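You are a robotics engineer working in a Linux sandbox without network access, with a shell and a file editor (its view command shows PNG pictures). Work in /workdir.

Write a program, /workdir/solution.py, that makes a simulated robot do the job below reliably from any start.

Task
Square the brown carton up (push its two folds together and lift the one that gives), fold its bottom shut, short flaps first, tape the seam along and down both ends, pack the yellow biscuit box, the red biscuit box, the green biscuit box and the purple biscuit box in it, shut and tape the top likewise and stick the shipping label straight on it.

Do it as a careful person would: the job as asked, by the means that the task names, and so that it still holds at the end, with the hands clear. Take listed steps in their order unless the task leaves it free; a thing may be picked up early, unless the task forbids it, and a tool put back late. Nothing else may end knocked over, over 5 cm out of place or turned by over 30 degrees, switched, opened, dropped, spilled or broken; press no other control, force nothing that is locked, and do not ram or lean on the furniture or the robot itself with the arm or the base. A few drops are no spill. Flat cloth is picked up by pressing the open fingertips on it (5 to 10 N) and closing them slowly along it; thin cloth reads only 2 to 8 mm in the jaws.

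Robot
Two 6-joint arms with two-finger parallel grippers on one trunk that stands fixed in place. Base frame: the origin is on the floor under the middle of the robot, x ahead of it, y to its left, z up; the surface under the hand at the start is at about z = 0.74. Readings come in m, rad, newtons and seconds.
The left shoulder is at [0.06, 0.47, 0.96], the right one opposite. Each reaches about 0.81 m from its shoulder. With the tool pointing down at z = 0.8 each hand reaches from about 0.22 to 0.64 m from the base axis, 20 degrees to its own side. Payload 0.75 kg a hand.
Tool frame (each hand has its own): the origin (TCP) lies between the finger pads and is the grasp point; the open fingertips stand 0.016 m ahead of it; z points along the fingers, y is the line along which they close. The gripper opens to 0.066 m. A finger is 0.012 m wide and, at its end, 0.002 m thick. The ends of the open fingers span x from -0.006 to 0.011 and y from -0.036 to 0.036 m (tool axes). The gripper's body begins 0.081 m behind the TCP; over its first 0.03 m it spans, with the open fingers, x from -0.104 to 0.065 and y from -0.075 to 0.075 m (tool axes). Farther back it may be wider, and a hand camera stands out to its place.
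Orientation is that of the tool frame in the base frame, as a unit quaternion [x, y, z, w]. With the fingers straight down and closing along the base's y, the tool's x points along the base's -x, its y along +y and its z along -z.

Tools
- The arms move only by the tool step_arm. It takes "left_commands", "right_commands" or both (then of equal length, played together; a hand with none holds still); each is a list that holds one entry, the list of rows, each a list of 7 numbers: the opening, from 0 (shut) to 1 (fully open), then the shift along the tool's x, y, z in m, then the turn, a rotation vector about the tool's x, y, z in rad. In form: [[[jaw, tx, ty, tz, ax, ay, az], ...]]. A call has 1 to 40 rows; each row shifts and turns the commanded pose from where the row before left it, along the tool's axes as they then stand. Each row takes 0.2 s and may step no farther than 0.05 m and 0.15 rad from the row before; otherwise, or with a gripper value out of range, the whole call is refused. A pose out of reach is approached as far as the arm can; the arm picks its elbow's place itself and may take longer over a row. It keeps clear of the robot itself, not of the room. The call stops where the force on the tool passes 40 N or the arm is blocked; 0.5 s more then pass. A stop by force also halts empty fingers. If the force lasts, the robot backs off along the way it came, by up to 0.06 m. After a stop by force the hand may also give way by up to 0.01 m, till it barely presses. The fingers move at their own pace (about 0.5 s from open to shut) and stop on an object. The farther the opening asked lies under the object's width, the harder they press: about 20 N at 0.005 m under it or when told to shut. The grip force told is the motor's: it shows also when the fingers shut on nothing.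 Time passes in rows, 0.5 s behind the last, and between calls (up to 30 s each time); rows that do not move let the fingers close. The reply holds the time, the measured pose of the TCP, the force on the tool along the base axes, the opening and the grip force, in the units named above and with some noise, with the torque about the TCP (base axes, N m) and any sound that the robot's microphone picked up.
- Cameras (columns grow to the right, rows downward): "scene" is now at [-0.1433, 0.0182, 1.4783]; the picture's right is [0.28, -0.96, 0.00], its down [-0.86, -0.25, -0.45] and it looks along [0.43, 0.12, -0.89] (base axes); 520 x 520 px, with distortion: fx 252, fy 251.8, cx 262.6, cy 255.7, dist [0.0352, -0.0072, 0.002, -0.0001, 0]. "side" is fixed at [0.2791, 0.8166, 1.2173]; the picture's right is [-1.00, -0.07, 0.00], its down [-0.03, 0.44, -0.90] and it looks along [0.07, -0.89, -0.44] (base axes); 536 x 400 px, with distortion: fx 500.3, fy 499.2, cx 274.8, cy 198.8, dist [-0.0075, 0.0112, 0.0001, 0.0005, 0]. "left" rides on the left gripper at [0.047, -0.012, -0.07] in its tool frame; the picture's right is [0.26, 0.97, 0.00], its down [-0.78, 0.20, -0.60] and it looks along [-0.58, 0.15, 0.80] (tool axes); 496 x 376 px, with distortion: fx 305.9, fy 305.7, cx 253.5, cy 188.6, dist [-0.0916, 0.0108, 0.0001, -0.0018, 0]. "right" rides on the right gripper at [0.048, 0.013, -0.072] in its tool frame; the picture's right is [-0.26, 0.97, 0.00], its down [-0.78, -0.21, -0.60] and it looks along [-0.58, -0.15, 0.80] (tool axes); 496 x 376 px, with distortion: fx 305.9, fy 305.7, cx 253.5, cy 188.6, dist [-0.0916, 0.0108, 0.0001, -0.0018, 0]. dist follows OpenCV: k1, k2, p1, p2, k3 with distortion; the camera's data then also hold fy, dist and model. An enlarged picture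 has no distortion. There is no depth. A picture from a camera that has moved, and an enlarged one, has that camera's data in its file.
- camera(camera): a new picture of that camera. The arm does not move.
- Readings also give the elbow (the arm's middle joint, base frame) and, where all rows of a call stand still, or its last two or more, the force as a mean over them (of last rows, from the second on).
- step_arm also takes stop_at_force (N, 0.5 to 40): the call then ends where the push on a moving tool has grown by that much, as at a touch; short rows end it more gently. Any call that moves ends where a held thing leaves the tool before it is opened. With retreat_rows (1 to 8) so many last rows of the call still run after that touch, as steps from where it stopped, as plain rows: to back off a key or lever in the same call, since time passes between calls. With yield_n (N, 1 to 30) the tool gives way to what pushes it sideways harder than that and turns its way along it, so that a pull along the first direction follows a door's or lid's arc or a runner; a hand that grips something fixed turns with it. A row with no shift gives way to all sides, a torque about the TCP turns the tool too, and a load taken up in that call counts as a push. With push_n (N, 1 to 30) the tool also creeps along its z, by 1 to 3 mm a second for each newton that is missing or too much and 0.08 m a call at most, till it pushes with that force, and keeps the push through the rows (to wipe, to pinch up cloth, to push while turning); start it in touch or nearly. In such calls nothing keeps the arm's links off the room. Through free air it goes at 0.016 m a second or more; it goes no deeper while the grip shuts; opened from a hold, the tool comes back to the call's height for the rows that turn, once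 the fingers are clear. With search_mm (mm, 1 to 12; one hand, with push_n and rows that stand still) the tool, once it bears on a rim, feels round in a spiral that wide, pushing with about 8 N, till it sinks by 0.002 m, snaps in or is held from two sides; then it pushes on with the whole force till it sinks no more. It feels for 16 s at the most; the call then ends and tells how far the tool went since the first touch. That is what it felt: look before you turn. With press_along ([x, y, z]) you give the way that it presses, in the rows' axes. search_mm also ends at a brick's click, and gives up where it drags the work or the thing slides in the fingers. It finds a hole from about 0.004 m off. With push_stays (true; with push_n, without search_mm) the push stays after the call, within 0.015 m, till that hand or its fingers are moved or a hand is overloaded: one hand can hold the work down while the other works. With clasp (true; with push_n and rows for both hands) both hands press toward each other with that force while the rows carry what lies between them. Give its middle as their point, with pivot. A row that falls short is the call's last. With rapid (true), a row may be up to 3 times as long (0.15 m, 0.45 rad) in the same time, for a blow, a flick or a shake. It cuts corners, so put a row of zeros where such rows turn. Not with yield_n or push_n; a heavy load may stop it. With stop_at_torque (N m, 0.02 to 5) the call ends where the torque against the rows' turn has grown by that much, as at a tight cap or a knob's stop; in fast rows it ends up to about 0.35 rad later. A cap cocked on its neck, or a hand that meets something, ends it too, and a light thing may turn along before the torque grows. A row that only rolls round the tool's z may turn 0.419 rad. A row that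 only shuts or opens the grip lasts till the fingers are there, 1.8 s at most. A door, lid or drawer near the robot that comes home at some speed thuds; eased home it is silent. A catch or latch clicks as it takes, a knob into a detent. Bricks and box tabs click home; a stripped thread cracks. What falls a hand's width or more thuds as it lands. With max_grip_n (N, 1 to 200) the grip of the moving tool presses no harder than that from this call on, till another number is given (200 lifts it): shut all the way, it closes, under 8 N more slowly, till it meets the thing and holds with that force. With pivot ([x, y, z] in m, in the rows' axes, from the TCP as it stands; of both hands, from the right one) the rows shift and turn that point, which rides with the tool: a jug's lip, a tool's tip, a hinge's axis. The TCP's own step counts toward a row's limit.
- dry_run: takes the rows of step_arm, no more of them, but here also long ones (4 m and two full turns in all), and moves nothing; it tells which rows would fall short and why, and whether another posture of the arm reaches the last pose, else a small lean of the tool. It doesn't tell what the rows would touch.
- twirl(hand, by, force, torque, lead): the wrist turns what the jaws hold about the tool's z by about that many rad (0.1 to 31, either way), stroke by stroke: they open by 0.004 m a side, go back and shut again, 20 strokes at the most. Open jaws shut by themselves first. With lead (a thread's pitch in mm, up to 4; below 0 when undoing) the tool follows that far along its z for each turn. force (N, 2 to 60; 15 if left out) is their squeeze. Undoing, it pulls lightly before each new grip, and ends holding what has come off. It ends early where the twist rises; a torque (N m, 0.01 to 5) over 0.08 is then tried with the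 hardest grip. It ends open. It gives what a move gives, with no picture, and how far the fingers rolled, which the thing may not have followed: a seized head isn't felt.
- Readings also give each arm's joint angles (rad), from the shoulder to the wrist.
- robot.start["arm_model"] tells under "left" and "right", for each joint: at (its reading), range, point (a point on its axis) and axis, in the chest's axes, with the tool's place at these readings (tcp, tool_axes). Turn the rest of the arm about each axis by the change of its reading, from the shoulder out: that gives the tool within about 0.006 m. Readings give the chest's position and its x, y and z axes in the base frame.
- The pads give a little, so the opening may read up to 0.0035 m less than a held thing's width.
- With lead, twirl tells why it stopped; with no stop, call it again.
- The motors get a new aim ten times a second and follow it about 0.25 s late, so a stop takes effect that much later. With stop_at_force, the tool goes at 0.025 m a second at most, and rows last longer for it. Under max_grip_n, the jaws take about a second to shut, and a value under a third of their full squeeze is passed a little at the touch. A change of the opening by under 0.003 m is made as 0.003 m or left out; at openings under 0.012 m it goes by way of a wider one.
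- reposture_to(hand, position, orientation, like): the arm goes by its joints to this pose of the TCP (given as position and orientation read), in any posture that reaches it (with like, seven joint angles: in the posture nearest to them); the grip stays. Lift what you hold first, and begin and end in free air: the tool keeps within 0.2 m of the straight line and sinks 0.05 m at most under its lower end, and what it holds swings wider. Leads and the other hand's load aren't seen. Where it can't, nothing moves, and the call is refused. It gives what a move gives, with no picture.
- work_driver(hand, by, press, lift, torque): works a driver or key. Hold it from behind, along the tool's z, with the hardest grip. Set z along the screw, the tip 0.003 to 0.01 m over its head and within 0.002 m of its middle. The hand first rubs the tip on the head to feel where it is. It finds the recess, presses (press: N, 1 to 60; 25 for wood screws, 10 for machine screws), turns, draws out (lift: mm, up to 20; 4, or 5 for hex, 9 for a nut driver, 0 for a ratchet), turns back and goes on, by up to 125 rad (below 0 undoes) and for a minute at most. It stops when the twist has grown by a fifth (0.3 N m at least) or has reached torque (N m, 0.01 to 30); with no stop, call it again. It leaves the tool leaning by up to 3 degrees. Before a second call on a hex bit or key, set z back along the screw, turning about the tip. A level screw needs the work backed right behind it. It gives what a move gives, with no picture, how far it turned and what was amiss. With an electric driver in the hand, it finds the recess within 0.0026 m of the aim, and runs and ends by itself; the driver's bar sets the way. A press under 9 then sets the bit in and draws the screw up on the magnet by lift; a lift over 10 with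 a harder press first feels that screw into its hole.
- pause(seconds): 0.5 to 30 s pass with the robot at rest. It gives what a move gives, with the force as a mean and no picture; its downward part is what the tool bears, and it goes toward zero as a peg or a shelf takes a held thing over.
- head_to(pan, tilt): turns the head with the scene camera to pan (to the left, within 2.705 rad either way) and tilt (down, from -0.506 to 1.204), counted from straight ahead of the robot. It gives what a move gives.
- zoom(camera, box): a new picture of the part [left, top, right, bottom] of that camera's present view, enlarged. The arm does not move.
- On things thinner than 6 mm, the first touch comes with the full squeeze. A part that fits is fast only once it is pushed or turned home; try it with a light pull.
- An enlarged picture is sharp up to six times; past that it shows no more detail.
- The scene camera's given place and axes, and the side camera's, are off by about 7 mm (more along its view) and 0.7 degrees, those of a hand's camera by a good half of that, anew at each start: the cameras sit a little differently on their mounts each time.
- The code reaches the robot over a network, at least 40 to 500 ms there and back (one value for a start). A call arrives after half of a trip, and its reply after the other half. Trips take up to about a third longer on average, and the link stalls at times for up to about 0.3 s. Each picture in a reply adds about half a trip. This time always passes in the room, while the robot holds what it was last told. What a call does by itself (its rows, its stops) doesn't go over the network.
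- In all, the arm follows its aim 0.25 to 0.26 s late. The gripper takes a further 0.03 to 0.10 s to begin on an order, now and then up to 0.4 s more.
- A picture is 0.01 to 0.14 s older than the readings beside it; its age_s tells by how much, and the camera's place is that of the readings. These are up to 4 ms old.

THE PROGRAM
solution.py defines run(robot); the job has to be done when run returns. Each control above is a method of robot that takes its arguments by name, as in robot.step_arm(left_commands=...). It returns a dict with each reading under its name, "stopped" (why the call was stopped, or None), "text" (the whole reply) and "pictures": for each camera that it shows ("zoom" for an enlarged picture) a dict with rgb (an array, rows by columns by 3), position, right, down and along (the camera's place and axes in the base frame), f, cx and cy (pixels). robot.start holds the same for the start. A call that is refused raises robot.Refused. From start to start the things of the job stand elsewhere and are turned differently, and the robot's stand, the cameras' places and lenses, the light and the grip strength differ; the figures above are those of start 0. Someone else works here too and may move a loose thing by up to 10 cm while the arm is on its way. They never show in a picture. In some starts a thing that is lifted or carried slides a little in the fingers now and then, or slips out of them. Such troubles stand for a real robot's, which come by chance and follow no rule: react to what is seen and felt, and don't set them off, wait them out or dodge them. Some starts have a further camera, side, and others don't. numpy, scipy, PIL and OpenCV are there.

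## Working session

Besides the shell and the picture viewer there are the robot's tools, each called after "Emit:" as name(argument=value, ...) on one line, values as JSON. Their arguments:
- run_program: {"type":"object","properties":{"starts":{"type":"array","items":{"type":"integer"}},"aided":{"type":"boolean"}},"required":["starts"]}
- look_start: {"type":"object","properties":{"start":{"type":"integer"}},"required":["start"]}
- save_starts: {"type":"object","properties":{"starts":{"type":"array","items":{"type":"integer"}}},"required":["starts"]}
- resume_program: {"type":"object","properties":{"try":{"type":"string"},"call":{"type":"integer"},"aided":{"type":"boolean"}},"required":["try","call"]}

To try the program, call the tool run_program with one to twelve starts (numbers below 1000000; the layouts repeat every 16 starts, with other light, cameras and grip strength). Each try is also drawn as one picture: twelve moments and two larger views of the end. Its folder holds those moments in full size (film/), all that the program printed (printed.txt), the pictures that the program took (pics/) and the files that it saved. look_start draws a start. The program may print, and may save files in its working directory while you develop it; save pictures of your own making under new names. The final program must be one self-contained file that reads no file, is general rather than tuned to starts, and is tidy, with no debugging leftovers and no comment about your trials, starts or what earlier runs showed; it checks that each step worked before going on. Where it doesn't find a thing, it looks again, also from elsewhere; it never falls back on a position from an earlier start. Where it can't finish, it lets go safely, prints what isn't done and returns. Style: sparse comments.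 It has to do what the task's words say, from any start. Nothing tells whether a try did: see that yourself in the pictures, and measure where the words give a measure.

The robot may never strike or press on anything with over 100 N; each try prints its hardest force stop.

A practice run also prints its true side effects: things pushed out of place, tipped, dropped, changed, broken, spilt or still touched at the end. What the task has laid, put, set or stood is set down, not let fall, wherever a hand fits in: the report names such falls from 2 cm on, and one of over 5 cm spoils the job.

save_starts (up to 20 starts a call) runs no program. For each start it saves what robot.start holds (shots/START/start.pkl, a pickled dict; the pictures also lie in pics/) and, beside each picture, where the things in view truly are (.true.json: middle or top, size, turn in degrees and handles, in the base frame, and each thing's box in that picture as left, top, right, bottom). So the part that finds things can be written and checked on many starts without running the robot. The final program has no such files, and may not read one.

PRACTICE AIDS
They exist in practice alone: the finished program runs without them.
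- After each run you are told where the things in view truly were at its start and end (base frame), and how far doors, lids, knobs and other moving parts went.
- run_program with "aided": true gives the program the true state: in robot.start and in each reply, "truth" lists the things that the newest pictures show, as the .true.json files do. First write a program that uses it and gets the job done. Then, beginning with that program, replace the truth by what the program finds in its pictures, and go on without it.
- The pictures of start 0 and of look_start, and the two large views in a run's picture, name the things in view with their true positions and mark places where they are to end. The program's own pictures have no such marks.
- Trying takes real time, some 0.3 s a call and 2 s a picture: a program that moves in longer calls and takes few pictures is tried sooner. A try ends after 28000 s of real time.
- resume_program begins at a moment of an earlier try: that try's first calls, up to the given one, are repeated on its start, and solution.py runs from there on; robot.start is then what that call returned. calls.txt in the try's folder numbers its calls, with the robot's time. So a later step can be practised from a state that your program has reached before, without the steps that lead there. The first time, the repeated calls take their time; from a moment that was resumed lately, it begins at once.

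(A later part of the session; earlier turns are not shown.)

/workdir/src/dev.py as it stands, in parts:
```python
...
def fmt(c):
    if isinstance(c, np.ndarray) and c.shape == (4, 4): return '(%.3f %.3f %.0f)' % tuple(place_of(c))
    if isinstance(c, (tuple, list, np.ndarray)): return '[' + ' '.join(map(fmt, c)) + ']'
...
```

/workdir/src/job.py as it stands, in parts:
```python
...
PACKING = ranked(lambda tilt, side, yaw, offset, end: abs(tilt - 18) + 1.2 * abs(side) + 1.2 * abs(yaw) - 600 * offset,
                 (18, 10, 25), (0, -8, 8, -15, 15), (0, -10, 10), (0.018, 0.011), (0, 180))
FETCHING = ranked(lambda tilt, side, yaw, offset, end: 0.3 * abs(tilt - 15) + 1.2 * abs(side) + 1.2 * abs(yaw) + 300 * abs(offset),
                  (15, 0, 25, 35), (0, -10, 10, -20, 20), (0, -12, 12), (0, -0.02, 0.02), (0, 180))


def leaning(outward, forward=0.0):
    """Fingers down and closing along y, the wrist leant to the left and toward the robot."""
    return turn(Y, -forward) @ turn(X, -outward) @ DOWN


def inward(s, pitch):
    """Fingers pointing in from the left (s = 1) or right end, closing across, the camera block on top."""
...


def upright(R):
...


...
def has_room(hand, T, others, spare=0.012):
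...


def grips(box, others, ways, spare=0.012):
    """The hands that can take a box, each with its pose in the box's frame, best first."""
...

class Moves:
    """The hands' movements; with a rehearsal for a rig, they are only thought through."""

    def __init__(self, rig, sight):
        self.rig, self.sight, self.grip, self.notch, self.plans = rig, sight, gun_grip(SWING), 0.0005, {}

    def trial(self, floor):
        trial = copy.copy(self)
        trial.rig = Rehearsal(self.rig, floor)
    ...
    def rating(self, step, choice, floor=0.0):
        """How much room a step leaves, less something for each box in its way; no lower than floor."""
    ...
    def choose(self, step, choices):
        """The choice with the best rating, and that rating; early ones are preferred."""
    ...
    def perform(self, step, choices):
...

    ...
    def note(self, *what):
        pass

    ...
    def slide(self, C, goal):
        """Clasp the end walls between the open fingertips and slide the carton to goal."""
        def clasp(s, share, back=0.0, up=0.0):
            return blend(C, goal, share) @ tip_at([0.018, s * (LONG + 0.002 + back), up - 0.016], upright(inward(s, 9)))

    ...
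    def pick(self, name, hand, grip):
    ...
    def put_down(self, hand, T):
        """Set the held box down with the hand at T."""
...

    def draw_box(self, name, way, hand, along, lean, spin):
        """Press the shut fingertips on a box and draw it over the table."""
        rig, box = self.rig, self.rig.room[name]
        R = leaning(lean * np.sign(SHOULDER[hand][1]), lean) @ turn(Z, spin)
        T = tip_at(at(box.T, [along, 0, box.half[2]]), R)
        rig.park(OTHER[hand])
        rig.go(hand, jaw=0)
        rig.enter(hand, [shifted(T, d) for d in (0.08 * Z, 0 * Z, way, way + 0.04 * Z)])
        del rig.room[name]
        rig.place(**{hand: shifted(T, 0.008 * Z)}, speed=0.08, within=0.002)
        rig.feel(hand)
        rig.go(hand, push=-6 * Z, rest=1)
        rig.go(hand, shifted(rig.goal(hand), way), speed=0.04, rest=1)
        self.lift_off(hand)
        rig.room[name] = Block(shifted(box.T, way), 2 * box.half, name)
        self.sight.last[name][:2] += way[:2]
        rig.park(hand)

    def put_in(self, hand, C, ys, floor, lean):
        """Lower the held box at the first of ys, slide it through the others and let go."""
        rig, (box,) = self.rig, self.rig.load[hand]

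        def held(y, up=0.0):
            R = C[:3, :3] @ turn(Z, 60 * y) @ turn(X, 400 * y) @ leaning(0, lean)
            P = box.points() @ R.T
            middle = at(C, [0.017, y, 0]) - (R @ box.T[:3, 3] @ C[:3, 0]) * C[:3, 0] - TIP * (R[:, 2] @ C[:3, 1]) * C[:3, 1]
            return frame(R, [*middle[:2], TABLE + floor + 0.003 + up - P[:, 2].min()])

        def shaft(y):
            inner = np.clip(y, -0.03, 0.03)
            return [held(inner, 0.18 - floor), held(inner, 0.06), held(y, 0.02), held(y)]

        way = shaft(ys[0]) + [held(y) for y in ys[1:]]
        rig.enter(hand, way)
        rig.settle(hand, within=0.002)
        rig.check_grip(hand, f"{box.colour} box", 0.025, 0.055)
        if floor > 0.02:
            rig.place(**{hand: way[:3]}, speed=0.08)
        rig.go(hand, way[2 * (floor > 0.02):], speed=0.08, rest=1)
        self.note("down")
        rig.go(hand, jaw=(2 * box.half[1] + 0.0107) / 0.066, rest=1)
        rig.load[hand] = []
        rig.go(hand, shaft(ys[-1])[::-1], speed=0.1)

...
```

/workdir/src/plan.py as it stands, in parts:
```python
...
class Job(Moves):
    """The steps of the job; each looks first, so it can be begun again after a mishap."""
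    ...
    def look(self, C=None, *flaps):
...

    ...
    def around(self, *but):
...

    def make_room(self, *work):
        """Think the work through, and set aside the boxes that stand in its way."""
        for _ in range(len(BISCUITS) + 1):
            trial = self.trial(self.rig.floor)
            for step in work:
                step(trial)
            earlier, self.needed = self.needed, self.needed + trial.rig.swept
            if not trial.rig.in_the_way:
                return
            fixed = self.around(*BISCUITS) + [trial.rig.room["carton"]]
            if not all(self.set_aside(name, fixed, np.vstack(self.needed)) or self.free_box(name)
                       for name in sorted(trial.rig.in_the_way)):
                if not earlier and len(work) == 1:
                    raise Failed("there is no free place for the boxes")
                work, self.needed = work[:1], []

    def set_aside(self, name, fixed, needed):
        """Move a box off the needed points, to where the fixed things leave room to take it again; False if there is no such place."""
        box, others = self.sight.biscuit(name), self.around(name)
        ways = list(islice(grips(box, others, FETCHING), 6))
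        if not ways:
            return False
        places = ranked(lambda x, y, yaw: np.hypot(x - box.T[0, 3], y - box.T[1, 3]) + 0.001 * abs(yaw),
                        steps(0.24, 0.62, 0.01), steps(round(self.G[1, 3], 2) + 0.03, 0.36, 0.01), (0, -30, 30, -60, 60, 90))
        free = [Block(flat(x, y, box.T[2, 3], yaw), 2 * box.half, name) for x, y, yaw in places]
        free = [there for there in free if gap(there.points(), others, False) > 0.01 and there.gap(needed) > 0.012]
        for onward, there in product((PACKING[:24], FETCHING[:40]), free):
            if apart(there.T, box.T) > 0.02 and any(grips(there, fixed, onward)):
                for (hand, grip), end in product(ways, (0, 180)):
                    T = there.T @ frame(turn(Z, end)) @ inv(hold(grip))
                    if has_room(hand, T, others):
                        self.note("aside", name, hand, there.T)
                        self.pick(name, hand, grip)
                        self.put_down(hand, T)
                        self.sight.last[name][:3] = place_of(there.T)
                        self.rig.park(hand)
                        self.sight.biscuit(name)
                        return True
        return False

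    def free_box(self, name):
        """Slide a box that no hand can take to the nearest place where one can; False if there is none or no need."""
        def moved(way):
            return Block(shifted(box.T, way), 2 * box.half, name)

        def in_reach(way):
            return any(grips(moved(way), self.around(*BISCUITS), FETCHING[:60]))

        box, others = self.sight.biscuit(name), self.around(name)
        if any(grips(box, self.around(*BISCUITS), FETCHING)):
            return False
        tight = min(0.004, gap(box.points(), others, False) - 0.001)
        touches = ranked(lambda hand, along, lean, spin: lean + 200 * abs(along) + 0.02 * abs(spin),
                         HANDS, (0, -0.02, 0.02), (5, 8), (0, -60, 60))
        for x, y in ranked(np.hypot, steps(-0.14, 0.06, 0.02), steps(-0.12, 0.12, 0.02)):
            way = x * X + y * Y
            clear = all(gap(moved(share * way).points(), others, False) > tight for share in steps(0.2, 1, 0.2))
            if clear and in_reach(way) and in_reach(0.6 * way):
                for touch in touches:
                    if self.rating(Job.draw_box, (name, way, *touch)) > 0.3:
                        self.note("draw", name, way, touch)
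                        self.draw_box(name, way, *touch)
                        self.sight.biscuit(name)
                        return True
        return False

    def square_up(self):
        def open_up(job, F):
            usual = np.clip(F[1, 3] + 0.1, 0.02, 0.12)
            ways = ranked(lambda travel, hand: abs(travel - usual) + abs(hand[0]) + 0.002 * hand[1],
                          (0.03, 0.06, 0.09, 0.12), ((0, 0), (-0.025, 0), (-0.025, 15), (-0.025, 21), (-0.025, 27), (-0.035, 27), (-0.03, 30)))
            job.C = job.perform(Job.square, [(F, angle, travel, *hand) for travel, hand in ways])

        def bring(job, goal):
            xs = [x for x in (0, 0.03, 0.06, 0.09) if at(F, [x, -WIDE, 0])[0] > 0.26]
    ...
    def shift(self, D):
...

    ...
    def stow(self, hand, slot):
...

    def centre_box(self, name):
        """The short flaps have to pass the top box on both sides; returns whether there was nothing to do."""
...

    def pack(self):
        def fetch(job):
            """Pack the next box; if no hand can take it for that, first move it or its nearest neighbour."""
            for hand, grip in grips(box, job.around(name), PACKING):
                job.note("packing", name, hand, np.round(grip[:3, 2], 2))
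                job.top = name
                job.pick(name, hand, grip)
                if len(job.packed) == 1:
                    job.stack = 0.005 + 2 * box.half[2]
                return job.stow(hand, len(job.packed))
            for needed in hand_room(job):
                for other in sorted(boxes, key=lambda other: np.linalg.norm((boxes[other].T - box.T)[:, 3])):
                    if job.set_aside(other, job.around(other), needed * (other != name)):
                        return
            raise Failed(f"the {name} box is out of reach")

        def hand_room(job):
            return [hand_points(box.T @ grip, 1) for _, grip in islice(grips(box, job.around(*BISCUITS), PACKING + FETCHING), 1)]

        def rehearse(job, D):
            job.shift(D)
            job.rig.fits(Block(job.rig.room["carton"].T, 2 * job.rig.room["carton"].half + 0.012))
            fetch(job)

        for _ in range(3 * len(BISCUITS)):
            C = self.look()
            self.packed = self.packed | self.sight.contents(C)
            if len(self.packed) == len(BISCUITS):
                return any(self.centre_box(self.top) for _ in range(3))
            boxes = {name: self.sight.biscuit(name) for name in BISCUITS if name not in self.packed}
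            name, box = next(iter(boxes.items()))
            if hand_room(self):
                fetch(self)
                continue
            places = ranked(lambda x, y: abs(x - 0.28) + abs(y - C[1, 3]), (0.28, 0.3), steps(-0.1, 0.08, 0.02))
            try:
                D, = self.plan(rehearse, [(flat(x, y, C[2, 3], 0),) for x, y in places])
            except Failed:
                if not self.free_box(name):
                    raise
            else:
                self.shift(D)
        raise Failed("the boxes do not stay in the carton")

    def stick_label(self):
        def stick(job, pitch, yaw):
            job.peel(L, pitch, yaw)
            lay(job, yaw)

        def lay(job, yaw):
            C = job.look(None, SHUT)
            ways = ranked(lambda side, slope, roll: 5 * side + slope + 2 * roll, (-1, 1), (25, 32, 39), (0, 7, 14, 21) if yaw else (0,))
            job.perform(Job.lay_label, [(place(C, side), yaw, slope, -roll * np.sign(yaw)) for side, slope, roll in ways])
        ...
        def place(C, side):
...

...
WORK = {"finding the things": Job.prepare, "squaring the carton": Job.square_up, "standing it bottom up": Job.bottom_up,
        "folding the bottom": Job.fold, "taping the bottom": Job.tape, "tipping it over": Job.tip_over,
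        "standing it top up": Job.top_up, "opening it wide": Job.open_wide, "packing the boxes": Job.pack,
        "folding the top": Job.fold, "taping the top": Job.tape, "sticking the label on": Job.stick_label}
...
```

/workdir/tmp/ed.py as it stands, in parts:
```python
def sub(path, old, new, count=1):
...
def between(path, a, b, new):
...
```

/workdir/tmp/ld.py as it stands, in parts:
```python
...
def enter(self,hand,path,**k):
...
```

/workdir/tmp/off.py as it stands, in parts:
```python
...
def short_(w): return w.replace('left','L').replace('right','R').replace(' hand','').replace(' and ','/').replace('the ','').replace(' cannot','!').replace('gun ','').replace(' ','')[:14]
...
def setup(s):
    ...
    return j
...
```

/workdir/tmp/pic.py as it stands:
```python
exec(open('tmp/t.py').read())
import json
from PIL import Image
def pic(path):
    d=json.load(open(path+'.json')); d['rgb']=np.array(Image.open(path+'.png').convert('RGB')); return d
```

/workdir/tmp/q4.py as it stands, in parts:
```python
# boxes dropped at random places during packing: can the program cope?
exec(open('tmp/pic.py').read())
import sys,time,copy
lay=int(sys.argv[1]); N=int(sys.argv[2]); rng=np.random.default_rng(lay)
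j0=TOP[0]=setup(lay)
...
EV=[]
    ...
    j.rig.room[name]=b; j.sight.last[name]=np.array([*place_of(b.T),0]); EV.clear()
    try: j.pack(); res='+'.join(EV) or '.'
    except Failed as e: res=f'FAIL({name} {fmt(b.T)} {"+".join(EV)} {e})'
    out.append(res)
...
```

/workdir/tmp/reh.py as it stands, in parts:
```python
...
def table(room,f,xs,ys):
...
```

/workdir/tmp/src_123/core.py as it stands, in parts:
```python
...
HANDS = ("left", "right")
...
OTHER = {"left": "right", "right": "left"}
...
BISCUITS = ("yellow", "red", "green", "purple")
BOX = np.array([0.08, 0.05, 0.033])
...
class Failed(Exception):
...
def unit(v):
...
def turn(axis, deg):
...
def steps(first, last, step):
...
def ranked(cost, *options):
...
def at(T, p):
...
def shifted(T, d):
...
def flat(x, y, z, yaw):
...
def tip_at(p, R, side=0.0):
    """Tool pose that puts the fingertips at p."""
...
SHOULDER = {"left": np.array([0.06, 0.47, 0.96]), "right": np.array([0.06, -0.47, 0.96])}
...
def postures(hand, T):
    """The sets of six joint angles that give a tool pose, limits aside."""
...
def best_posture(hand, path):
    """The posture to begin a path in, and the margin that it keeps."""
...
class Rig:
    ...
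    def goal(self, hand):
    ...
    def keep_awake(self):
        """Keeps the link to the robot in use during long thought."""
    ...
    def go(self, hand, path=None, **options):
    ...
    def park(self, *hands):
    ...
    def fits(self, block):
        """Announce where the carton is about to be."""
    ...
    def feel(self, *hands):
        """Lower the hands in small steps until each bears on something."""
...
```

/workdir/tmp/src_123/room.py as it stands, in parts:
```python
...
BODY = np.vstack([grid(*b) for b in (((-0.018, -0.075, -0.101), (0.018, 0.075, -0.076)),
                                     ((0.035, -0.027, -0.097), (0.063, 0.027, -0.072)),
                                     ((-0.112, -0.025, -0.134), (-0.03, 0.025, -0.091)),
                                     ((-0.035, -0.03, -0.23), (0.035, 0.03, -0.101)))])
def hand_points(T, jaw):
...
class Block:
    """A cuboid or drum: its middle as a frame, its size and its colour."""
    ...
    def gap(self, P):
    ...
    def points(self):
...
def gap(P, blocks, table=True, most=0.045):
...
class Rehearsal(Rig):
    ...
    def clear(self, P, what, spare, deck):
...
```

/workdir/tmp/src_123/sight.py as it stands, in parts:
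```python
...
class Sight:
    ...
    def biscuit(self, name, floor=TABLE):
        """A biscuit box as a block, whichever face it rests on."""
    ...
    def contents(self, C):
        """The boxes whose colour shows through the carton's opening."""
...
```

```bash
cd /workdir && sed -n 1,58p src/sight.py; sed -n 125,246p src/sight.py; cat tmp/off.py | head -70
```

```text
LABEL_TOP, GUN_HEIGHT = TABLE + 0.075, TABLE + 0.029
LABEL = (0.09, 0.06, 0.0004)
ROLL = np.array([0.1295, 0.0273, 0])
PINCH = np.array([0.002, 0, 0.011])
GUN_PIECES = ("gun handle", "gun roll", "gun nose")
OPEN, FLARED, AJAR, SHUT = (0, 0, 0, 0), (-40, 0, 0, 0), (42, 85, 42, 85), (90, 90, 90, 90)
PLATE = [Block(frame(None, [-0.0317, 0, 0.828]), [0.4176, 1.206, 0.01], "dark"),
         Block(frame(None, [-0.2064, 0, 0.836]), [0.0848, 0.0848, 0.006], "white", True)]
STANDS = [Block(frame(None, [-0.01, y, 0.88]), [0.2, 0.2, 0.09]) for y in (-0.52, 0.52)]
MAST = Block(frame(None, [-0.2, 0, 1]), [0.04, 0.04, 0.33])
FINGERTIPS = [b for s in (1, -1) for b in (
    Block(frame(None, [0.004, s * 0.0338, TIP - 0.002]), [0.01, 0.0015, 0.004], "dark"),
    part(frame(aim([0.337, -s * 0.087, 1], Y), [-0.001, s * 0.033, TIP]), [0.002, s * 0.0005, -0.016], [0.004, 0.001, 0.028], "dark"),
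    part(frame(aim([-0.243, -s * 0.36, 1], Y), [0.009, s * 0.0345, TIP]), [-0.002, -s * 0.0005, -0.016], [0.004, 0.001, 0.028], "dark"))]


def lying_frame(F, angle):
    """The carton's middle when it lies on a long wall whose middle is F."""
    return F @ frame(np.column_stack([Y, Z, X]), [0, -WIDE * cos(angle), 0.003 + WIDE * sin(angle)])


def lying_parts(x, y, yaw, angle, bottom=OPEN):
    """The lying carton; its bottom, once shut, faces away from the robot."""
    return carton_parts(lying_frame(flat(x, y, TABLE, yaw), angle), angle, OPEN, bottom)


def standing_parts(C, angle=90, flaps=OPEN):
    """The carton under C, the middle of its upper creases; flaps go far, right, near, left."""
    below = OPEN if C[2, 3] > TABLE + WALL + FLAP / 2 else SHUT
    return carton_parts(C @ frame(turn(Z, 90), [0, 0, -WALL / 2]), angle, below, flaps)


def gun_parts(G):
    return [part(G, [0.001, 0, 0], [0.12, 0.022, 0.026], "red"), part(G, ROLL, [0.1075, 0.1075, 0.0487], "tape", True),
            part(G, ROLL, [0.072, 0.072, 0.051], "red", True), part(G, ROLLER, [0.024, 0.024, 0.05], "dark", True),
            part(G, [0.145, -0.012, -0.0275], [0.2, 0.07, 0.003])]


def gun_blocks(G):
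    return [part(G, [0.01, 0, 0], [0.14, 0.024, 0.03]), part(G, ROLL, [0.108, 0.108, 0.058], drum=True),
            part(G, [0.19, -0.015, 0], [0.114, 0.062, 0.058])]


def feeder_parts(x, y, yaw):
    L = flat(x, y, LABEL_TOP, yaw)
    return [Block(L, LABEL, "white"), part(L, [0.043, 0, -0.038], [0.108, 0.118, 0.074], "dark"),
            part(L, [-0.016, 0, -0.002], [0.01, 0.1, 0.002])]


def board_parts(x, y, yaw):
    return [part(flat(x, y, TABLE, yaw) @ frame(turn(Y, 17)), [0.002, 0, 0.154], [0.004, 0.412, 0.308], "white")]


def open_fingers(T):
    return [part(T, [0.003, s * 0.045, -0.025], [0.03, 0.024, 0.08]) for s in (1, -1)]

            found.append((*P[i, j, :2], yaws[k]))
            score[:, np.linalg.norm(P - P[i, j], axis=2) < 0.05] = -np.inf
        return found

    def find(self, name, model, guess, doubt, size, elsewhere, good=0.55, variants=lambda x: [x]):
        """The parameters of a thing's model: near guess, else near the guesses that elsewhere makes of other views."""
        def middle(x):
            return np.mean([b.T[:3, 3] for b in model(*x)], 0)

        def search(view, guesses):
            return max((fit([view], model, x, doubt, screens) for x in guesses), key=lambda r: r[1])

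        def examine(view, x):
            """A later variant has to fit clearly better than the first."""
            first, *others = [search(view, [y]) for y in variants(x)]
            return max([first] + [r for r in others if r[1] > first[1] + 0.08], key=lambda r: r[1])

        def sightings():
            if known:
                yield examine(self.zoom(middle(guess), size), guess)
            view = self.overview()
            x, _ = search(view, elsewhere(view))
            view = self.zoom(middle(x), size)
            yield examine(view, x)
            yield examine(view, search(view, elsewhere(view))[0])
            for view in self.peer(middle(guess) if known else np.array([0.42, 0, TABLE])):
                yield examine(view, search(view, known + elsewhere(view))[0])

        screens, known, best = self.screens(name), [] if guess is None else [guess], (None, 0.0)
        for x, share in sightings():
            self.note(name, x, share)
            best = max(best, (x, share), key=lambda r: r[1])
            if share >= good:
                break
        if best[1] < 0.7 * good:
            raise Failed(f"the {name} was not found")
        self.seen[name], self.last[name] = model(*best[0]), best[0]
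        return best[0]

    def glance(self, hand, P, toward=-Z, within=40):
        """A view of P through an idle hand's camera, if it can get there."""
        for q in self.lookouts(hand, P, 1, toward, within):
            self.rig.go(hand, jaw=1.0)
            shot = self.shoot(hand, q)
            self.rig.park(hand)
            yield self.hand_view(hand, shot)

    def peer(self, P):
        for hand in sorted(HANDS, key=lambda h: np.linalg.norm(P - SHOULDER[h])):
            if self.rig.parked(hand) and not self.rig.load[hand]:
                yield from self.glance(hand, P)

    def match(self, name, parts, doubt):
        """How far a thing lies from these parts, how well they fit it, and whether enough of it is in sight to tell."""
        middle, screens = np.mean([b.T[:3, 3] for b in parts], 0), self.screens(name)
        view = self.zoom(middle, 0.11 if name in BISCUITS else 0.22)
        x, share = fit([view], lambda x, y, yaw: carried(motion(middle, x, y, 0, 0, 0, yaw), parts),
                       [0] * 3, [doubt, doubt, 600 * doubt], screens)
        colours = view.outline(parts, screens)[4]
        self.note("confirm " + name, x, share, (colours[:, 0] != colours[:, 1]).sum())
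        return np.hypot(*x[:2]), share, (colours[:, 0] != colours[:, 1]).sum() > 25

    def confirm(self, name, within=0.006):
        """Fail if a thing is plainly no longer where it was seen."""
        off, share, shown = self.match(name, self.seen[name], 0.005)
        if shown and (share < 0.3 or off > within):
            raise Failed(f"the {name} has been moved")

    def has_become(self, parts):
        """Whether the carton looks more like these parts than as it was last seen."""
        return self.match("carton", parts, 0.015)[1] > max(0.4, self.match("carton", self.seen["carton"], 0.015)[1])

    def between_fingers(self, hand, box):
        """A box as the open hand's own camera sees it from just above."""
        def model(x, y, yaw):
            return carried(motion(box.T[:3, 3], x, y, 0, 0, 0, yaw), [box])

        view = self.hand_view(hand, self.snap(hand))
        x, share = fit([view], model, [0] * 3, [0.005, 0.005, 3], open_fingers(self.rig.pose(hand)))
        self.note("near " + box.colour, x, share)
        if share < 0.3 or np.hypot(*x[:2]) > 0.015:
            raise Failed(f"the {box.colour} box has been moved")
        return model(*x)[0]

    def note(self, *what):
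        pass

    def carton(self, model, guess, doubt, z, elsewhere=None, **options):
        def around(_):
            return [[guess[0] + dx, guess[1] + dy, guess[2] + yaw, *guess[3:]]
                    for dx in np.linspace(-0.08, 0.08, 5) for dy in np.linspace(-0.08, 0.08, 5) for yaw in (-12, 0, 12)]

        x = self.find("carton", model, guess, doubt, 0.22, elsewhere or around, **options)
        T = flat(*x[:2], z, x[2])
        P = at(inv(T), np.vstack([b.points() for b in self.seen["carton"]]))
        self.rig.room["carton"] = part(T, (P.min(0) + P.max(0)) / 2, np.ptp(P, axis=0))
        return T, x[3:]

    def unsquared(self, F, angle=None):
        """The lying carton, flat or opened by any angle."""
        def elsewhere(view):
            places = self.spots("carton", view, ["card"], TABLE + 0.008, (0.227, 0.334), range(-60, 61, 4), 2)
            opened = [] if F is None else [(F[0, 3], F[1, 3] + dy, yaw_of(F), a)
                                           for dy in steps(-0.12, 0.06, 0.03) for a in (20, 40, 60, 80)]
            return [(x - WIDE * sin(yaw), y + WIDE * cos(yaw), yaw, 2) for x, y, yaw in places] + opened

        guess = None if F is None else [*place_of(F), angle or 2]
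        F, (angle,) = self.carton(lying_parts, guess, (0.01, 0.01, 3, 8 if angle else 3), TABLE, elsewhere)
        return F, max(2.0, angle - 2) if angle < 10 else angle

    def lying(self, F, angle, bottom=OPEN, doubt=10):
        """The lying carton: the middle of its lower wall, and the angle of its end walls."""
        F, (angle,) = self.carton(lambda *p: lying_parts(*p, bottom), [*place_of(F), angle], (0.012, 0.012, 4, doubt), TABLE)
        return F, angle

    def standing(self, C, *flaps):
        """The standing carton: the middle of its upper creases, and how far its upper flaps are folded, given guesses of that."""
        C, x = self.carton(lambda x, y, yaw, angle, *flaps: standing_parts(flat(x, y, C[2, 3], yaw), angle, flaps),
                           [*place_of(C), 90, *flaps[0]], [0.012, 0.012, 4, 2] + [1 if flaps[-1] is SHUT else 8] * 4, C[2, 3],
                           variants=lambda x: [x] + [[*x[:4], *other] for other in flaps[1:]])
        return C, x[1:]

# think the whole job through on the layouts: python3 tmp/off.py [-v] 0 1 2
exec(open('tmp/ld.py').read()); exec(open('tmp/lays.py').read())
import time,os
Rig.enter=_enter
V='-v' in sys.argv
def short_(w): return w.replace('left','L').replace('right','R').replace(' hand','').replace(' and ','/').replace('the ','').replace(' cannot','!').replace('gun ','').replace(' ','')[:14]
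_rate=Rehearsal.rate
def rate(s,v,what):
    if v<s.rating: s.what=what
    _rate(s,v,what)
Rehearsal.rate=rate; Rehearsal.what=''
def fmt(c):
    if isinstance(c,np.ndarray) and c.shape==(4,4): return '(%.3f %.3f %.0f)'%tuple(place_of(c))
    if isinstance(c,(tuple,list)): return '['+' '.join(map(fmt,c))+']'
    return '%.3g'%c if isinstance(c,float) else str(c)
def setup(s):
    L=layout(s); _,rig=fake(); rig.room=room_of(L)
    for n in BISCUITS: rig.room[n].colour=n
    for h in HANDS: rig.arms[h].rebase(PARK[h],postures(h,PARK[h])[0])
    class S: seen={'gun':[],**{n:[rig.room[n]] for n in BISCUITS}}; last={'gun':[*at(L['gun'],ROLL)[:2],yaw_of(L['gun'])],'feeder':place_of(rig.room['label'].T),**{n:np.array([*place_of(rig.room[n].T),0]) for n in BISCUITS}}
    rig.awake=1e99; j=Job(rig,S); j.C=L['flat']; j.G=L['gun']; j=j.trial(-0.6); j.rig.rate=lambda v,w,r=j.rig: (v<r.rating) and (setattr(r,'rating',v),setattr(r,'what',w))
    return j
def note(self,*w):
    if self is TOP[0] and (w[0].startswith(('rated','aside','packing'))) and V: print('    ',*map(fmt,w))
    elif self is TOP[0] and w[0]=='aside': print('aside',w[1],end=' ')
Moves.note=note; TOP=[None]
Foresight.contents=lambda s,C: {n for n in BISCUITS if n not in s.rig.room}
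Foresight.between_fingers=lambda s,h,b: b
Foresight.whiteness=lambda s,*a: float('label' not in s.rig.room)
Rehearsal.opening=lambda s,h: 0.05
from collections import Counter as Cnt
WHY=Cnt(); _fi=Failed.__init__
def fi(self,m):
    _fi(self,m); f=sys._getframe(1); names=[]
    while f: names.append(f.f_code.co_name); f=f.f_back
    mv=[n for n in names if n in vars(Moves) and n not in ('both','enter_both','roll','poise','choose','perform','plan','rating','park','jaws')]
    if 'for it' not in m: WHY[(mv or ['-'])[0]+':'+short_(m.replace('no room: ','').split('[')[0].split(' its')[0])]+=1
Failed.__init__=fi
if __name__=='__main__':
  for s in [int(a) for a in sys.argv[1:] if a.isdigit()]:
    j=TOP[0]=setup(s); work=list(WORK.items())[1:]; print('==',s,end='\n' if V else ' ')
    for n,(name,step) in enumerate(work):
        if n>=int(os.environ.get('TO',99)): break
        t0=time.time(); j.rig.rating=1; j.rig.what=''; j.rig.in_the_way=set(); WHY.clear()
        try:
            if n==0 and 'TO' not in os.environ: j.make_room(*[w[1] for w in work[:7]])
            step(j)
        except Failed as e: print(name,'FAILED',e,WHY.most_common(6)); break
        if V and j.rig.rating<0.7: print('    why',WHY.most_common(5))
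        print(f'{step.__name__} {j.rig.rating:.2f}',short_(j.rig.what),*j.rig.in_the_way,f'{time.time()-t0:.0f}s',end='\n' if V else ' | ',flush=True)
    print()
```

```bash
cd /workdir && awk '/^class Foresight/,0' src/sight.py; awk '/^def carton_parts/,/^def [a-z]+_x|^class/' src/eye.py | head -24; grep -n "slide(\|\.shift(" src/*.py; cat tmp/ed.py
```

```text
class Foresight(Sight):
    """Sees what is expected."""

    def __init__(self, rig, sight):
        self.rig, self.seen, self.last = rig, dict(sight.seen), copy.deepcopy(sight.last)

    def find(self, name, model, guess, *how, **options):
        self.seen[name] = model(*guess)
        return np.array(guess)

    def held_gun(self, grip, swings=(0,)):
        return gun_grip(SWING)

    def between_fingers(self, hand, box):
        return box

    def whiteness(self, T, length, width):
        return 0.0

    def has_become(self, parts):
        return False

    def untaped(self, C):
        return []

    def confirm(self, name, within=0):
        pass
def carton_parts(K, angle, bottom, top):
    """The carton about its middle K (x to the left wall, y to the back one, z to the top); flaps go front, right, back, left."""
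    across = WIDE * np.array([-cos(angle), sin(angle), 0])
    corners = [LONG * X - across, -LONG * X - across, -LONG * X + across, LONG * X + across]
    parts = []
    for n, (a, b) in enumerate(zip(corners, corners[1:] + corners[:1])):
        along, length, hinge = unit(b - a), np.linalg.norm(b - a), WALL / 2 - 0.0035 * (n % 2)
        W = K @ frame(np.column_stack([along, np.cross(Z, along), Z]), (a + b) / 2)
        parts.append(part(W, [0, 0.0015, 0], [length, 0.003, WALL], "card"))
        for s, folds in ((-1, bottom), (1, top)):
            H = W @ frame(turn(X, s * folds[n]), [0, 0, s * hinge])
            parts.append(part(H, [0, 0.0015, s * FLAP / 2], [length - 0.004, 0.003, FLAP], "card"))
    return parts
src/job.py:566:    def slide(self, C, goal):
src/plan.py:259:        self.slide(self.C, D)
src/plan.py:265:            job.shift(D)
src/plan.py:270:            self.shift(*self.plan(rehearse, taping_places(self.C)[:30]))
src/plan.py:307:            job.slide(C, D)
src/plan.py:385:            job.shift(D)
src/plan.py:406:                self.shift(D)
def sub(path, old, new, count=1):
    path='/workdir/src/'+path+'.py' if '/' not in path else path
    s=open(path).read(); assert old in s, (path, old); open(path,'w').write(s.replace(old,new,count))
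def between(path, a, b, new):
    path='/workdir/src/'+path+'.py' if '/' not in path else path
    s=open(path).read(); i=s.index(a); j=s.index(b,i+1) if b else len(s); open(path,'w').write(s[:i]+new+s[j:])
```

```bash
cd /workdir && grep -h "rated [a-z_]* \(-0\|0\.[01]\)" runs/127_*/log.txt runs/111_*/log.txt runs/124_*/log.txt runs/096_*/log.txt | cut -c1-80 | sort | uniq -c | sort -k4 -n | head -30
python3 - <<'E'
exec(open('tmp/ed.py').read())
sub('job','''                  (15, 0, 25, 35), (0, -10, 10, -20, 20), (0, -12, 12), (0, -0.02, 0.02), (0, 180))
''','''                  (15, 0, 25, 35), (0, -10, 10, -20, 20), (0, -12, 12), (0, -0.02, 0.02), (0, 180))
# Ways to set the fingertips on a box: lean, its heading from the hand's shoulder, spin and offset along the box.
TOUCHING = ranked(lambda lean, heading, spin, offset: lean + 0.1 * abs(heading) + 0.03 * abs(spin) + 400 * abs(offset),
                  (8, 20, 32, 44), (0, -40, 40, -80, 80), (0, -45, 45, -90, 90, 180), (0, -0.02, 0.02))
''')
sub('job','''class Moves:''','''def drawing(T, way):
    """The fingertips' way onto a box, along with it and off it."""
    back = 0.01 * Z - 0.07 * T[:3, 2]
    return [shifted(T, d) for d in (back, 0.008 * Z, 0.5 * way, way, way + back)]


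def can_draw(hand, T, way, others):
    path = drawing(T, way)
    return (all(max(map(slack, postures(hand, P)), default=-1) > 0.04 for P in path)
            and all(gap(hand_points(P, 0), others) > 0.008 and gap(at(P, BODY), others) > 0.014 for P in path)
            and best_posture(hand, path)[0] > 0.04)


def touches(box, others):
    """The hands that can set their shut fingertips on a box, each with its pose, best first."""
    for (lean, heading, spin, offset), hand in product(TOUCHING, HANDS):
        P = at(box.T, [offset, 0, box.half[2]])
        x, y, _ = P - SHOULDER[hand]
        T = tip_at(P, turn(Z, degrees(atan2(y, x)) + heading) @ leaning(0, lean) @ turn(Z, spin))
        if can_draw(hand, T, 0 * Z, others):
            yield hand, T


class Moves:''')
between('job','    def draw_box(','    def put_in(','''    def draw_box(self, name, hand, T, way):
        """Press the shut fingertips on a box and draw it over the table."""
        rig, box, path = self.rig, self.rig.room[name], drawing(T, way)
        rig.park(OTHER[hand])
        rig.go(hand, jaw=0)
        rig.enter(hand, path)
        del rig.room[name]
        rig.place(**{hand: path[1]}, speed=0.08, within=0.002)
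        rig.feel(hand)
        rig.go(hand, push=-6 * Z, rest=1)
        rig.go(hand, shifted(rig.goal(hand), way), speed=0.04, rest=1)
        self.note("drawn")
        rig.go(hand, push=0 * Z)
        rig.go(hand, [shifted(T, way + 0.01 * Z), path[-1]], speed=0.08)
        rig.room[name] = Block(shifted(box.T, way), 2 * box.half, name)
        self.sight.last[name][:2] += way[:2]
        rig.park(hand)

''')
sub('job','def slide(self, C, goal):','def slide(self, C, goal, pitch=9):')
sub('job','upright(inward(s, 9)))','upright(inward(s, pitch)))')
sub('plan','''        self.slide(self.C, D)
        self.rig.park()
        self.look(D)''','''        self.perform(Job.slide, [(self.C, D, pitch) for pitch in (9, 20, 30)])
        self.rig.park()
        self.look(D)''')
between('plan','    def free_box(','    def square_up(','''    def free_box(self, name):
        """Draw a box that no hand can take to the nearest place where one can; False if there is none or no need."""
        def moved(way):
            return Block(shifted(box.T, way), 2 * box.half, name)

        box, others = self.sight.biscuit(name), self.around(name)
        if any(grips(box, others, FETCHING)):
            return False
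        near = self.around(name, "carton") + self.sight.seen["carton"]
        starts, tight = list(islice(touches(box, near), 30)), min(0.004, gap(box.points(), near, False) - 0.001)
        for x, y in ranked(np.hypot, steps(-0.14, 0.14, 0.02), steps(-0.14, 0.14, 0.02))[1:] if starts else ():
            way = x * X + y * Y
            if (all(gap(moved(share * way).points(), near, False) > tight for share in steps(0.2, 1.1, 0.15))
                    and all(any(grips(moved(way - short * unit(way)), others, FETCHING[:80])) for short in (0, 0.015))):
                for hand, T in starts:
                    if can_draw(hand, T, way, near):
                        self.note("draw", name, hand, way, T[:3, 2])
                        self.draw_box(name, hand, T, way)
                        self.sight.biscuit(name)
                        return True
            self.rig.keep_awake()
        return False

''')
between('plan','    def pack(self):','    def stick_label(','''    def pack(self):
        def put(job, hand, grip):
            job.note("packing", name, hand, np.round(grip[:3, 2], 2))
            job.top = name
            job.pick(name, hand, grip)
            if len(job.packed) == 1:
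                job.stack = 0.005 + 2 * box.half[2]
            job.stow(hand, len(job.packed))

        def fetch(job):
            """Pack the next box; if no hand can take it for that, first move it or its nearest neighbour. False if none can be moved."""
            ways = list(islice(grips(box, job.around(name), PACKING), 12))
            for way in ways:
                if job.rating(put, way) > 0.1:
                    put(job, *way)
                    return True
            for _, grip in islice(grips(box, job.around(*BISCUITS), PACKING + FETCHING), not ways):
                for other in sorted(boxes, key=lambda other: np.linalg.norm((boxes[other].T - box.T)[:, 3])):
                    if job.set_aside(other, job.around(other), hand_points(box.T @ grip, 1) * (other != name)):
                        return True
            return False

        def rehearse(job, D):
            job.shift(D)
            job.rig.fits(Block(job.rig.room["carton"].T, 2 * job.rig.room["carton"].half + 0.012))
            if not fetch(job):
                raise Failed(f"the {name} box is out of reach")

        for _ in range(4 * len(BISCUITS)):
            C = self.look()
            self.packed = self.packed | self.sight.contents(C)
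            if len(self.packed) == len(BISCUITS):
                return any(self.centre_box(self.top) for _ in range(3))
            boxes = {name: self.sight.biscuit(name) for name in BISCUITS if name not in self.packed}
            name, box = next(iter(boxes.items()))
            if not (fetch(self) or self.free_box(name)):
                places = ranked(lambda x, y: abs(x - 0.28) + abs(y + 0.015), (0.28, 0.3), steps(-0.1, 0.08, 0.02))
                (D,), merit = self.choose(rehearse, [(flat(x, y, C[2, 3], 0),) for x, y in places])
                if merit < 0.1:
                    raise Failed(f"the {name} box is out of reach")
                self.shift(D)
        raise Failed("the boxes do not stay in the carton")

''')
s=open('tmp/q4.py').read()
s=s.replace("    try: j.pack(); res='+'.join(EV) or '.'","    j.rig.rating=1; t0=time.time()\n    try: j.pack(); res=('+'.join(EV) or '.')+(f'[{j.rig.rating:.2f} {short_(j.rig.what)}]' if j.rig.rating<0.15 else '')")
s=s.replace("""{"+".join(EV)} {e})'""","""{"+".join(EV)} {str(e)[-12:]} {time.time()-t0:.0f}s)'""")
open('tmp/q4.py','w').write(s)
E
cat tmp/ld.py | head; nproc; time python3 tmp/q4.py 9 14
```

```text
      1   rated pin_and_strip -0.60 None
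      2   rated put_in -0.60 None
      4   rated rehearse -0.60 None
      3   rated rehearse -0.16 [(0.280 -0.080 0)]
      1   rated rehearse 0.11 [(0.305 -0.025 0) 41]
      1   rated rehearse 0.12 [(0.305 -0.025 0) 41]
      1   rated rehearse 0.13 [(0.305 -0.025 0) 41]
import pickle,sys,types
src=''.join(open(f'/workdir/src/{n}.py').read() for n in ('core','room','eye','sight','job','plan') if __import__('os').path.exists(f'/workdir/src/{n}.py'))
m=types.ModuleType('<run_path>'); m.sys=sys; exec(src,m.__dict__); sys.modules['<run_path>']=m
globals().update({k:v for k,v in m.__dict__.items() if not k.startswith('__')})
np.set_printoptions(precision=3,suppress=True,linewidth=200)
def cp(n): return pickle.load(open('/workdir/runs/'+n,'rb'))
class Fake:
    """Ideal robot for offline reach checks."""
    class Refused(Exception): pass
    def __init__(self, start):
2
9 . se . . . dr se . se . se se . .
real	0m21.342s
user	0m21.193s
sys	0m0.136s
```

```bash
cd /workdir && export OMP_NUM_THREADS=1 OPENBLAS_NUM_THREADS=1; (seq 0 15 | timeout 2400 xargs -P2 -I{} sh -c "python3 tmp/q4.py {} 24 > tmp/q4_{}.txt 2>&1"); for s in $(seq 0 15); do cut -c1-900 tmp/q4_$s.txt; done
```

```text
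aside purple aside red 0 . sh+se . . . . . . . . . . dr . . . . . . . . se . .
aside green 1 . . . . sh+se+sh+se+sh se+se . . . . . . . . . . . . . . FAIL(yellow (0.406 0.061 -82) sh+se  room for it 18s) . . .
aside red 2 . . se[-0.38 Rload/feeder] . . . . . . . . . . . se se . . . . se . . .
3 . se . . . . . se . . . . . . dr . . se dr . . se . se
4 . se . . se . . . . . se+se . . . . . dr . . se . . se .
5 . . . . . se . . . se . . . . . . . . . . . se . se
6 . . . . . . . FAIL(red (0.586 0.066 -86)   room for it 1s) . dr . . . . . . . FAIL(red (0.584 0.063 -79)   room for it 1s) . . se . se[-0.19 Rload/roll] .
7 . . . . dr . . . . . . . . . . . . . . dr . . . .
aside yellow 8 . se . . . . . dr . . . . . . . . dr[0.09 L/label] . . . . se . .
9 . se . . . dr se . se . se se . . se+se dr . dr . . . . . .
10 se . . . se se[-0.29 L/feeder] . . se . se . . . se[-0.27 L/feeder] . . se . . . . se .
aside purple aside yellow 11 dr . dr+se se+se . . se . dr . dr . . . . . . . . . . . . .
12 se se se se . se . . se . se se se . . se . se se dr se dr se .
aside yellow 13 . . . dr . . dr . dr . . . . . . . . . . . . . . .
14 . se . se+se se se . . se . se . . se se se se se se+se se se . se .
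aside purple aside yellow 15 . . dr+se se . . . . dr . se . . . . . . . se . . . . .
```

```bash
cd /workdir && python3 - <<'E'
exec(open('tmp/ed.py').read())
sub('plan','''        box, others = self.sight.biscuit(name), self.around(name)
        ways = list(islice(grips(box, others, FETCHING), 6))
        if not ways:
            return False
''','''        def carry(job, hand, grip, T):
            job.pick(name, hand, grip)
            job.put_down(hand, T)

        box, others = self.sight.biscuit(name), self.around(name)
        ways = [way for way in islice(grips(box, others, FETCHING), 20) if self.rating(Job.pick, (name, *way)) > 0.05][:6]
        if not ways:
            return False
''')
sub('plan','''                    if has_room(hand, T, others):
                        self.note("aside", name, hand, there.T)
                        self.pick(name, hand, grip)
                        self.put_down(hand, T)
''','''                    if has_room(hand, T, others) and self.rating(carry, (hand, grip, T)) > 0.05:
                        self.note("aside", name, hand, there.T)
                        carry(self, hand, grip, T)
''')
E
cat > tmp/q5.py <<'E'
exec(open('tmp/pic.py').read())
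import sys
lay,name,x,y,yaw=int(sys.argv[1]),sys.argv[2],*map(float,sys.argv[3:6])
j=TOP[0]=setup(lay); work=list(WORK.values()); j.make_room(*work[1:8])
for w in work[1:8]: w(j)
for n in list(BISCUITS)[:list(BISCUITS).index(name)]: del j.rig.room[n]
b=Block(flat(x,y,0.7565,yaw),BOX,name); j.rig.room[name]=b; j.sight.last[name]=np.array([x,y,yaw,0]); j.packed=set()
print({n:fmt(v.T) for n,v in j.rig.room.items()})
Moves.note=lambda s,*w: s is j and print('   ',*map(fmt,w))
print('grips',len(list(grips(b,j.around(name),PACKING))),len(list(grips(b,j.around(name),FETCHING))),len(list(grips(b,j.around(*BISCUITS),FETCHING))))
WHY.clear()
try: j.pack()
except Failed as e: print(e,WHY.most_common(6))
E
python3 tmp/q5.py 6 red 0.586 0.066 -86; python3 tmp/q5.py 1 yellow 0.406 0.061 -82
```

```text
{'deck': '(-0.130 0.000 0)', 'board': '(0.672 -0.153 0)', 'label': '(0.344 0.192 8)', 'feeder': '(0.382 0.197 8)', 'low things': '(0.380 0.610 0)', 'tall things': '(0.500 0.810 0)', 'red': '(0.586 0.066 -86)', 'green': '(0.541 -0.070 -31)', 'purple': '(0.534 -0.194 -35)', 'carton': '(0.297 -0.015 0)', 'gun handle': '(0.300 -0.360 0)', 'gun roll': '(0.419 -0.333 0)', 'gun nose': '(0.480 -0.375 0)'}
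grips 2 21 21
    rated rehearse -0.60 None
the hands have no room for it [('slide:L/label', 60), ('pick:Lload/board', 2)]
aside green {'deck': '(-0.130 0.000 0)', 'board': '(0.674 -0.162 0)', 'label': '(0.400 0.188 -1)', 'feeder': '(0.438 0.187 -1)', 'low things': '(0.380 0.606 0)', 'tall things': '(0.500 0.806 0)', 'yellow': '(0.406 0.061 -82)', 'red': '(0.543 -0.030 8)', 'purple': '(0.566 -0.171 99)', 'green': '(0.510 -0.240 -30)', 'carton': '(0.297 -0.015 0)', 'gun handle': '(0.317 -0.343 -2)', 'gun roll': '(0.437 -0.320 -2)', 'gun nose': '(0.496 -0.365 -2)'}
grips 0 0 0
    rated rehearse 0.86 [(0.300 -0.100 0)]
    rated slide 0.95 [(0.275 -0.015 0) (0.300 -0.100 0) 30]
    aside yellow left (0.440 0.060 0)
    gripped yellow
    rated rehearse -0.60 None
the hands have no room for it [('put_in:L!follow', 120), ('-:yellowboxisout', 27), ('slide:R/gunle', 23), ('slide:L/label', 8), ('-:carton/label', 7), ('-:carton/feeder', 4)]
```

```bash
cd /workdir && python3 - <<'E'
exec(open('tmp/ed.py').read())
sub('plan','''            ways = list(islice(grips(box, job.around(name), PACKING), 12))
''','''            ways = job.ways_to_take(name, PACKING)
''')
sub('plan','''        ways = [way for way in islice(grips(box, others, FETCHING), 20) if self.rating(Job.pick, (name, *way)) > 0.05][:6]
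''','''        ways = self.ways_to_take(name, FETCHING)
''')
sub('plan','''    def make_room(self, *work):''','''    def ways_to_take(self, name, kinds):
        ways = islice(grips(self.rig.room[name], self.around(name), kinds), 20)
        return list(islice((way for way in ways if self.rating(Job.pick, (name, *way)) > 0.05), 8))

    def make_room(self, *work):''')
sub('plan','''        if any(grips(box, others, FETCHING)):
            return False
        near''','''        if self.ways_to_take(name, FETCHING):
            return False
        near''')
sub('plan','job.set_aside(other, job.around(other), hand_points','job.set_aside(other, job.around(other) + [home], hand_points')
sub('plan','''        for _ in range(4 * len(BISCUITS)):
''','''        home = self.rig.room["carton"]
        for _ in range(4 * len(BISCUITS)):
''')
E
python3 tmp/q5.py 6 red 0.586 0.066 -86 | tail -n +2; python3 tmp/q5.py 1 yellow 0.406 0.061 -82 | tail -n +2 | grep -v "put_in\|gripped\|down"
export OMP_NUM_THREADS=1 OPENBLAS_NUM_THREADS=1; sed -i 's/default_rng(lay)/default_rng(lay+100*int(os.environ.get("SEED",0)))/' tmp/q4.py; (seq 0 15 | SEED=1 timeout 540 xargs -P2 -I{} sh -c "python3 tmp/q4.py {} 20 > tmp/q4_{}.txt 2>&1"); for s in $(seq 0 15); do sed 's/ \././g' tmp/q4_$s.txt | cut -c1-600; done
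```

```text
grips 2 21 21
    aside red left (0.560 0.070 0)
    gripped red
    packing red left [ 0.42  0.   -0.91]
    gripped red
    rated put_in 1.00 [left (0.275 -0.015 0) [-0.016 0.02 0.007] 0.0065 18]
    down
    packing green right [ 0.31  0.13 -0.94]
    gripped green
    rated put_in 1.00 [right (0.275 -0.015 0) [-0.054] 0.0065 18]
    down
    packing purple right [ 0.31  0.   -0.95]
    gripped purple
    rated put_in 1.00 [right (0.275 -0.015 0) [0] 0.038 18]
    down
    top box (0.000 0.000 0) 0.025
grips 0 0 0
    rated rehearse 0.86 [(0.300 -0.100 0)]
    rated slide 0.95 [(0.275 -0.015 0) (0.300 -0.100 0) 30]
    aside yellow left (0.470 0.060 0)
    rated rehearse 0.89 [(0.280 -0.040 0)]
    rated slide 0.98 [(0.300 -0.100 0) (0.280 -0.040 0) 30]
    packing yellow left [ 0.17  0.   -0.98]
    packing red right [ 0.42  0.   -0.91]
    packing green right [-0.31  0.   -0.95]
    packing purple right [ 0.31 -0.13 -0.94]
    top box (0.000 0.000 0) 0.025
aside purple aside red 0 se. se...... dr+se........ dr+se.
aside green 1....................
aside red 2 dr...... se........... se
3..... se se se.... se..... se se
4... dr+se+se.. FAIL(yellow (0.423 0.056 111)   room for it 12s). dr+se...........
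5......... dr.... dr+se.....
6.... se..... dr.........
7 dr..... se. se se.... dr+se.. FAIL(yellow (0.442 0.010 23)   room for it 15s)..
aside yellow 8....... se. FAIL(yellow (0.406 0.148 -4) se+se+se+se+se+se+se+se+se+se+se+se+se+se+se+se n the carton 58s)... dr.... sh+se+sh se
9.... dr+se+se se.. se. se. se+se se se se se.. se
10.. se... se dr+se.... dr.. se....
aside purple aside yellow 11..... se....... se dr.....
12 se. se se se se se se se...... se se dr se se
aside yellow 13 se. dr dr dr.. dr............
14. se se se se se..... se se dr+se se. se.. se
aside purple aside yellow 15... se...... dr.... se....
```

```bash
cd /workdir && (python3 tmp/q5.py 8 yellow 0.406 0.148 -4 | grep -v "put_in\|gripped\|down" | cut -c1-420 | head -9) ; python3 tmp/q5.py 7 yellow 0.442 0.010 23 | cut -c1-420;  python3 tmp/q5.py 4 yellow 0.423 0.056 111 | cut -c1-420
```

```text
aside yellow {'deck': '(-0.130 0.000 0)', 'board': '(0.723 -0.087 0)', 'label': '(0.478 0.171 11)', 'feeder': '(0.515 0.178 11)', 'low things': '(0.380 0.606 0)', 'tall things': '(0.500 0.806 0)', 'red': '(0.521 0.059 8)', 'green': '(0.512 -0.090 178)', 'purple': '(0.556 -0.197 -39)', 'yellow': '(0.406 0.148 -4)', 'carton': '(0.297 -0.015 0)', 'gun handle': '(0.350 -0.350 0)', 'gun roll': '(0.470 -0.323 0)', 'gun nos
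grips 0 2 2
    aside red left (0.520 0.050 0)
    aside red left (0.500 0.050 0)
    aside red left (0.480 0.050 0)
    aside red left (0.480 0.030 0)
    aside red left (0.480 0.050 0)
    aside red left (0.480 0.030 0)
    aside red left (0.480 0.050 0)
{'deck': '(-0.130 0.000 0)', 'board': '(0.677 -0.100 0)', 'label': '(0.490 0.141 23)', 'feeder': '(0.525 0.156 23)', 'low things': '(0.380 0.561 0)', 'tall things': '(0.500 0.761 0)', 'yellow': '(0.442 0.010 23)', 'red': '(0.551 -0.077 19)', 'green': '(0.513 -0.158 5)', 'purple': '(0.552 -0.249 -69)', 'carton': '(0.297 -0.015 0)', 'gun handle': '(0.300 -0.390 0)', 'gun roll': '(0.419 -0.363 0)', 'gun nose': '(0.480 -
grips 0 0 0
    rated rehearse -0.60 None
the hands have no room for it [('-:yellowboxisout', 20), ('slide:L/tallthings', 2)]
{'deck': '(-0.130 0.000 0)', 'board': '(0.739 -0.110 0)', 'label': '(0.483 0.150 0)', 'feeder': '(0.521 0.150 0)', 'low things': '(0.380 0.558 0)', 'tall things': '(0.500 0.758 0)', 'yellow': '(0.423 0.056 111)', 'red': '(0.577 -0.030 4)', 'green': '(0.578 -0.138 176)', 'purple': '(0.565 -0.239 -2)', 'carton': '(0.297 -0.030 0)', 'gun handle': '(0.350 -0.394 0)', 'gun roll': '(0.470 -0.367 0)', 'gun nose': '(0.530 -0
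grips 0 0 0
    rated rehearse -0.60 None
the hands have no room for it [('-:yellowboxisout', 20), ('put_in:L!follow', 3), ('slide:L/tallthings', 2)]
```

```bash
cd /workdir && sed -n 1,7p tmp/q5.py > tmp/q6.py && cat >> tmp/q6.py <<'E'
j.look(); near=j.around(name,'carton')+j.sight.seen['carton']; others=j.around(name)
st=list(touches(b,near)); print(len(st),'touches',Cnt(h for h,_ in st), gap(b.points(),near,False))
for y in steps(-0.08,0.08,0.02)[::-1]:
    row=''
    for x in steps(-0.04,0.14,0.02):
        way=x*X+y*Y; m=Block(shifted(b.T,way),BOX,name)
        free=all(gap(Block(shifted(b.T,s*way),BOX).points(),near,False)>0.004 for s in steps(0.2,1.1,0.15))
        row+=' '+('#' if not free else 'G' if any(grips(m,others,FETCHING[:80])) else 'g' if any(grips(m,others,FETCHING)) else 'f' if any(grips(m,j.around(*BISCUITS),FETCHING)) else '.')+('d' if free and any(can_draw(h,T,way,near) for h,T in st[:30]) else 'D' if free and any(can_draw(h,T,way,near) for h,T in st) else ' ')
    print('%5.2f'%y,row)
E
python3 tmp/q6.py 7 yellow 0.442 0.010 23;  python3 tmp/q6.py 4 yellow 0.423 0.056 111
```

```text
4 touches Counter({'left': 4}) 0.03885073469276543
 0.08  .  .  #  #  #  #  #  #  #  # 
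 0.06  .  .  .  #  #  #  #  #  #  # 
 0.04  .  .d .  #  #  #  G  g  #  # 
 0.02  .  .d .d .  g  G  G  G  #  # 
 0.00  .  .  .d g  G  G  G  G  #  # 
-0.02  .  .  .  g  G  G  G  f  #  # 
-0.04  .  .  g  g  G  g  #  #  #  # 
-0.06  .  .  g  #  #  #  #  #  #  # 
-0.08  .  .  g  #  #  #  #  #  #  # 
1 touches Counter({'left': 1}) 0.024532100229285037
 0.08  G  g  #  #  #  #  #  #  #  # 
 0.06  G  g  #  #  #  #  #  #  #  # 
 0.04  g  .  .  #  #  #  #  #  #  # 
 0.02  .  .  .  #  #  #  #  #  #  # 
 0.00  #  .  .d .  #  #  #  #  #  # 
-0.02  #  .  .  .d G  #  #  #  #  # 
-0.04  #  .  .  g  G  G  #  #  #  # 
-0.06  #  .  g  G  G  G  #  #  #  # 
-0.08  #  .  g  G  G  G  #  #  #  # 
```

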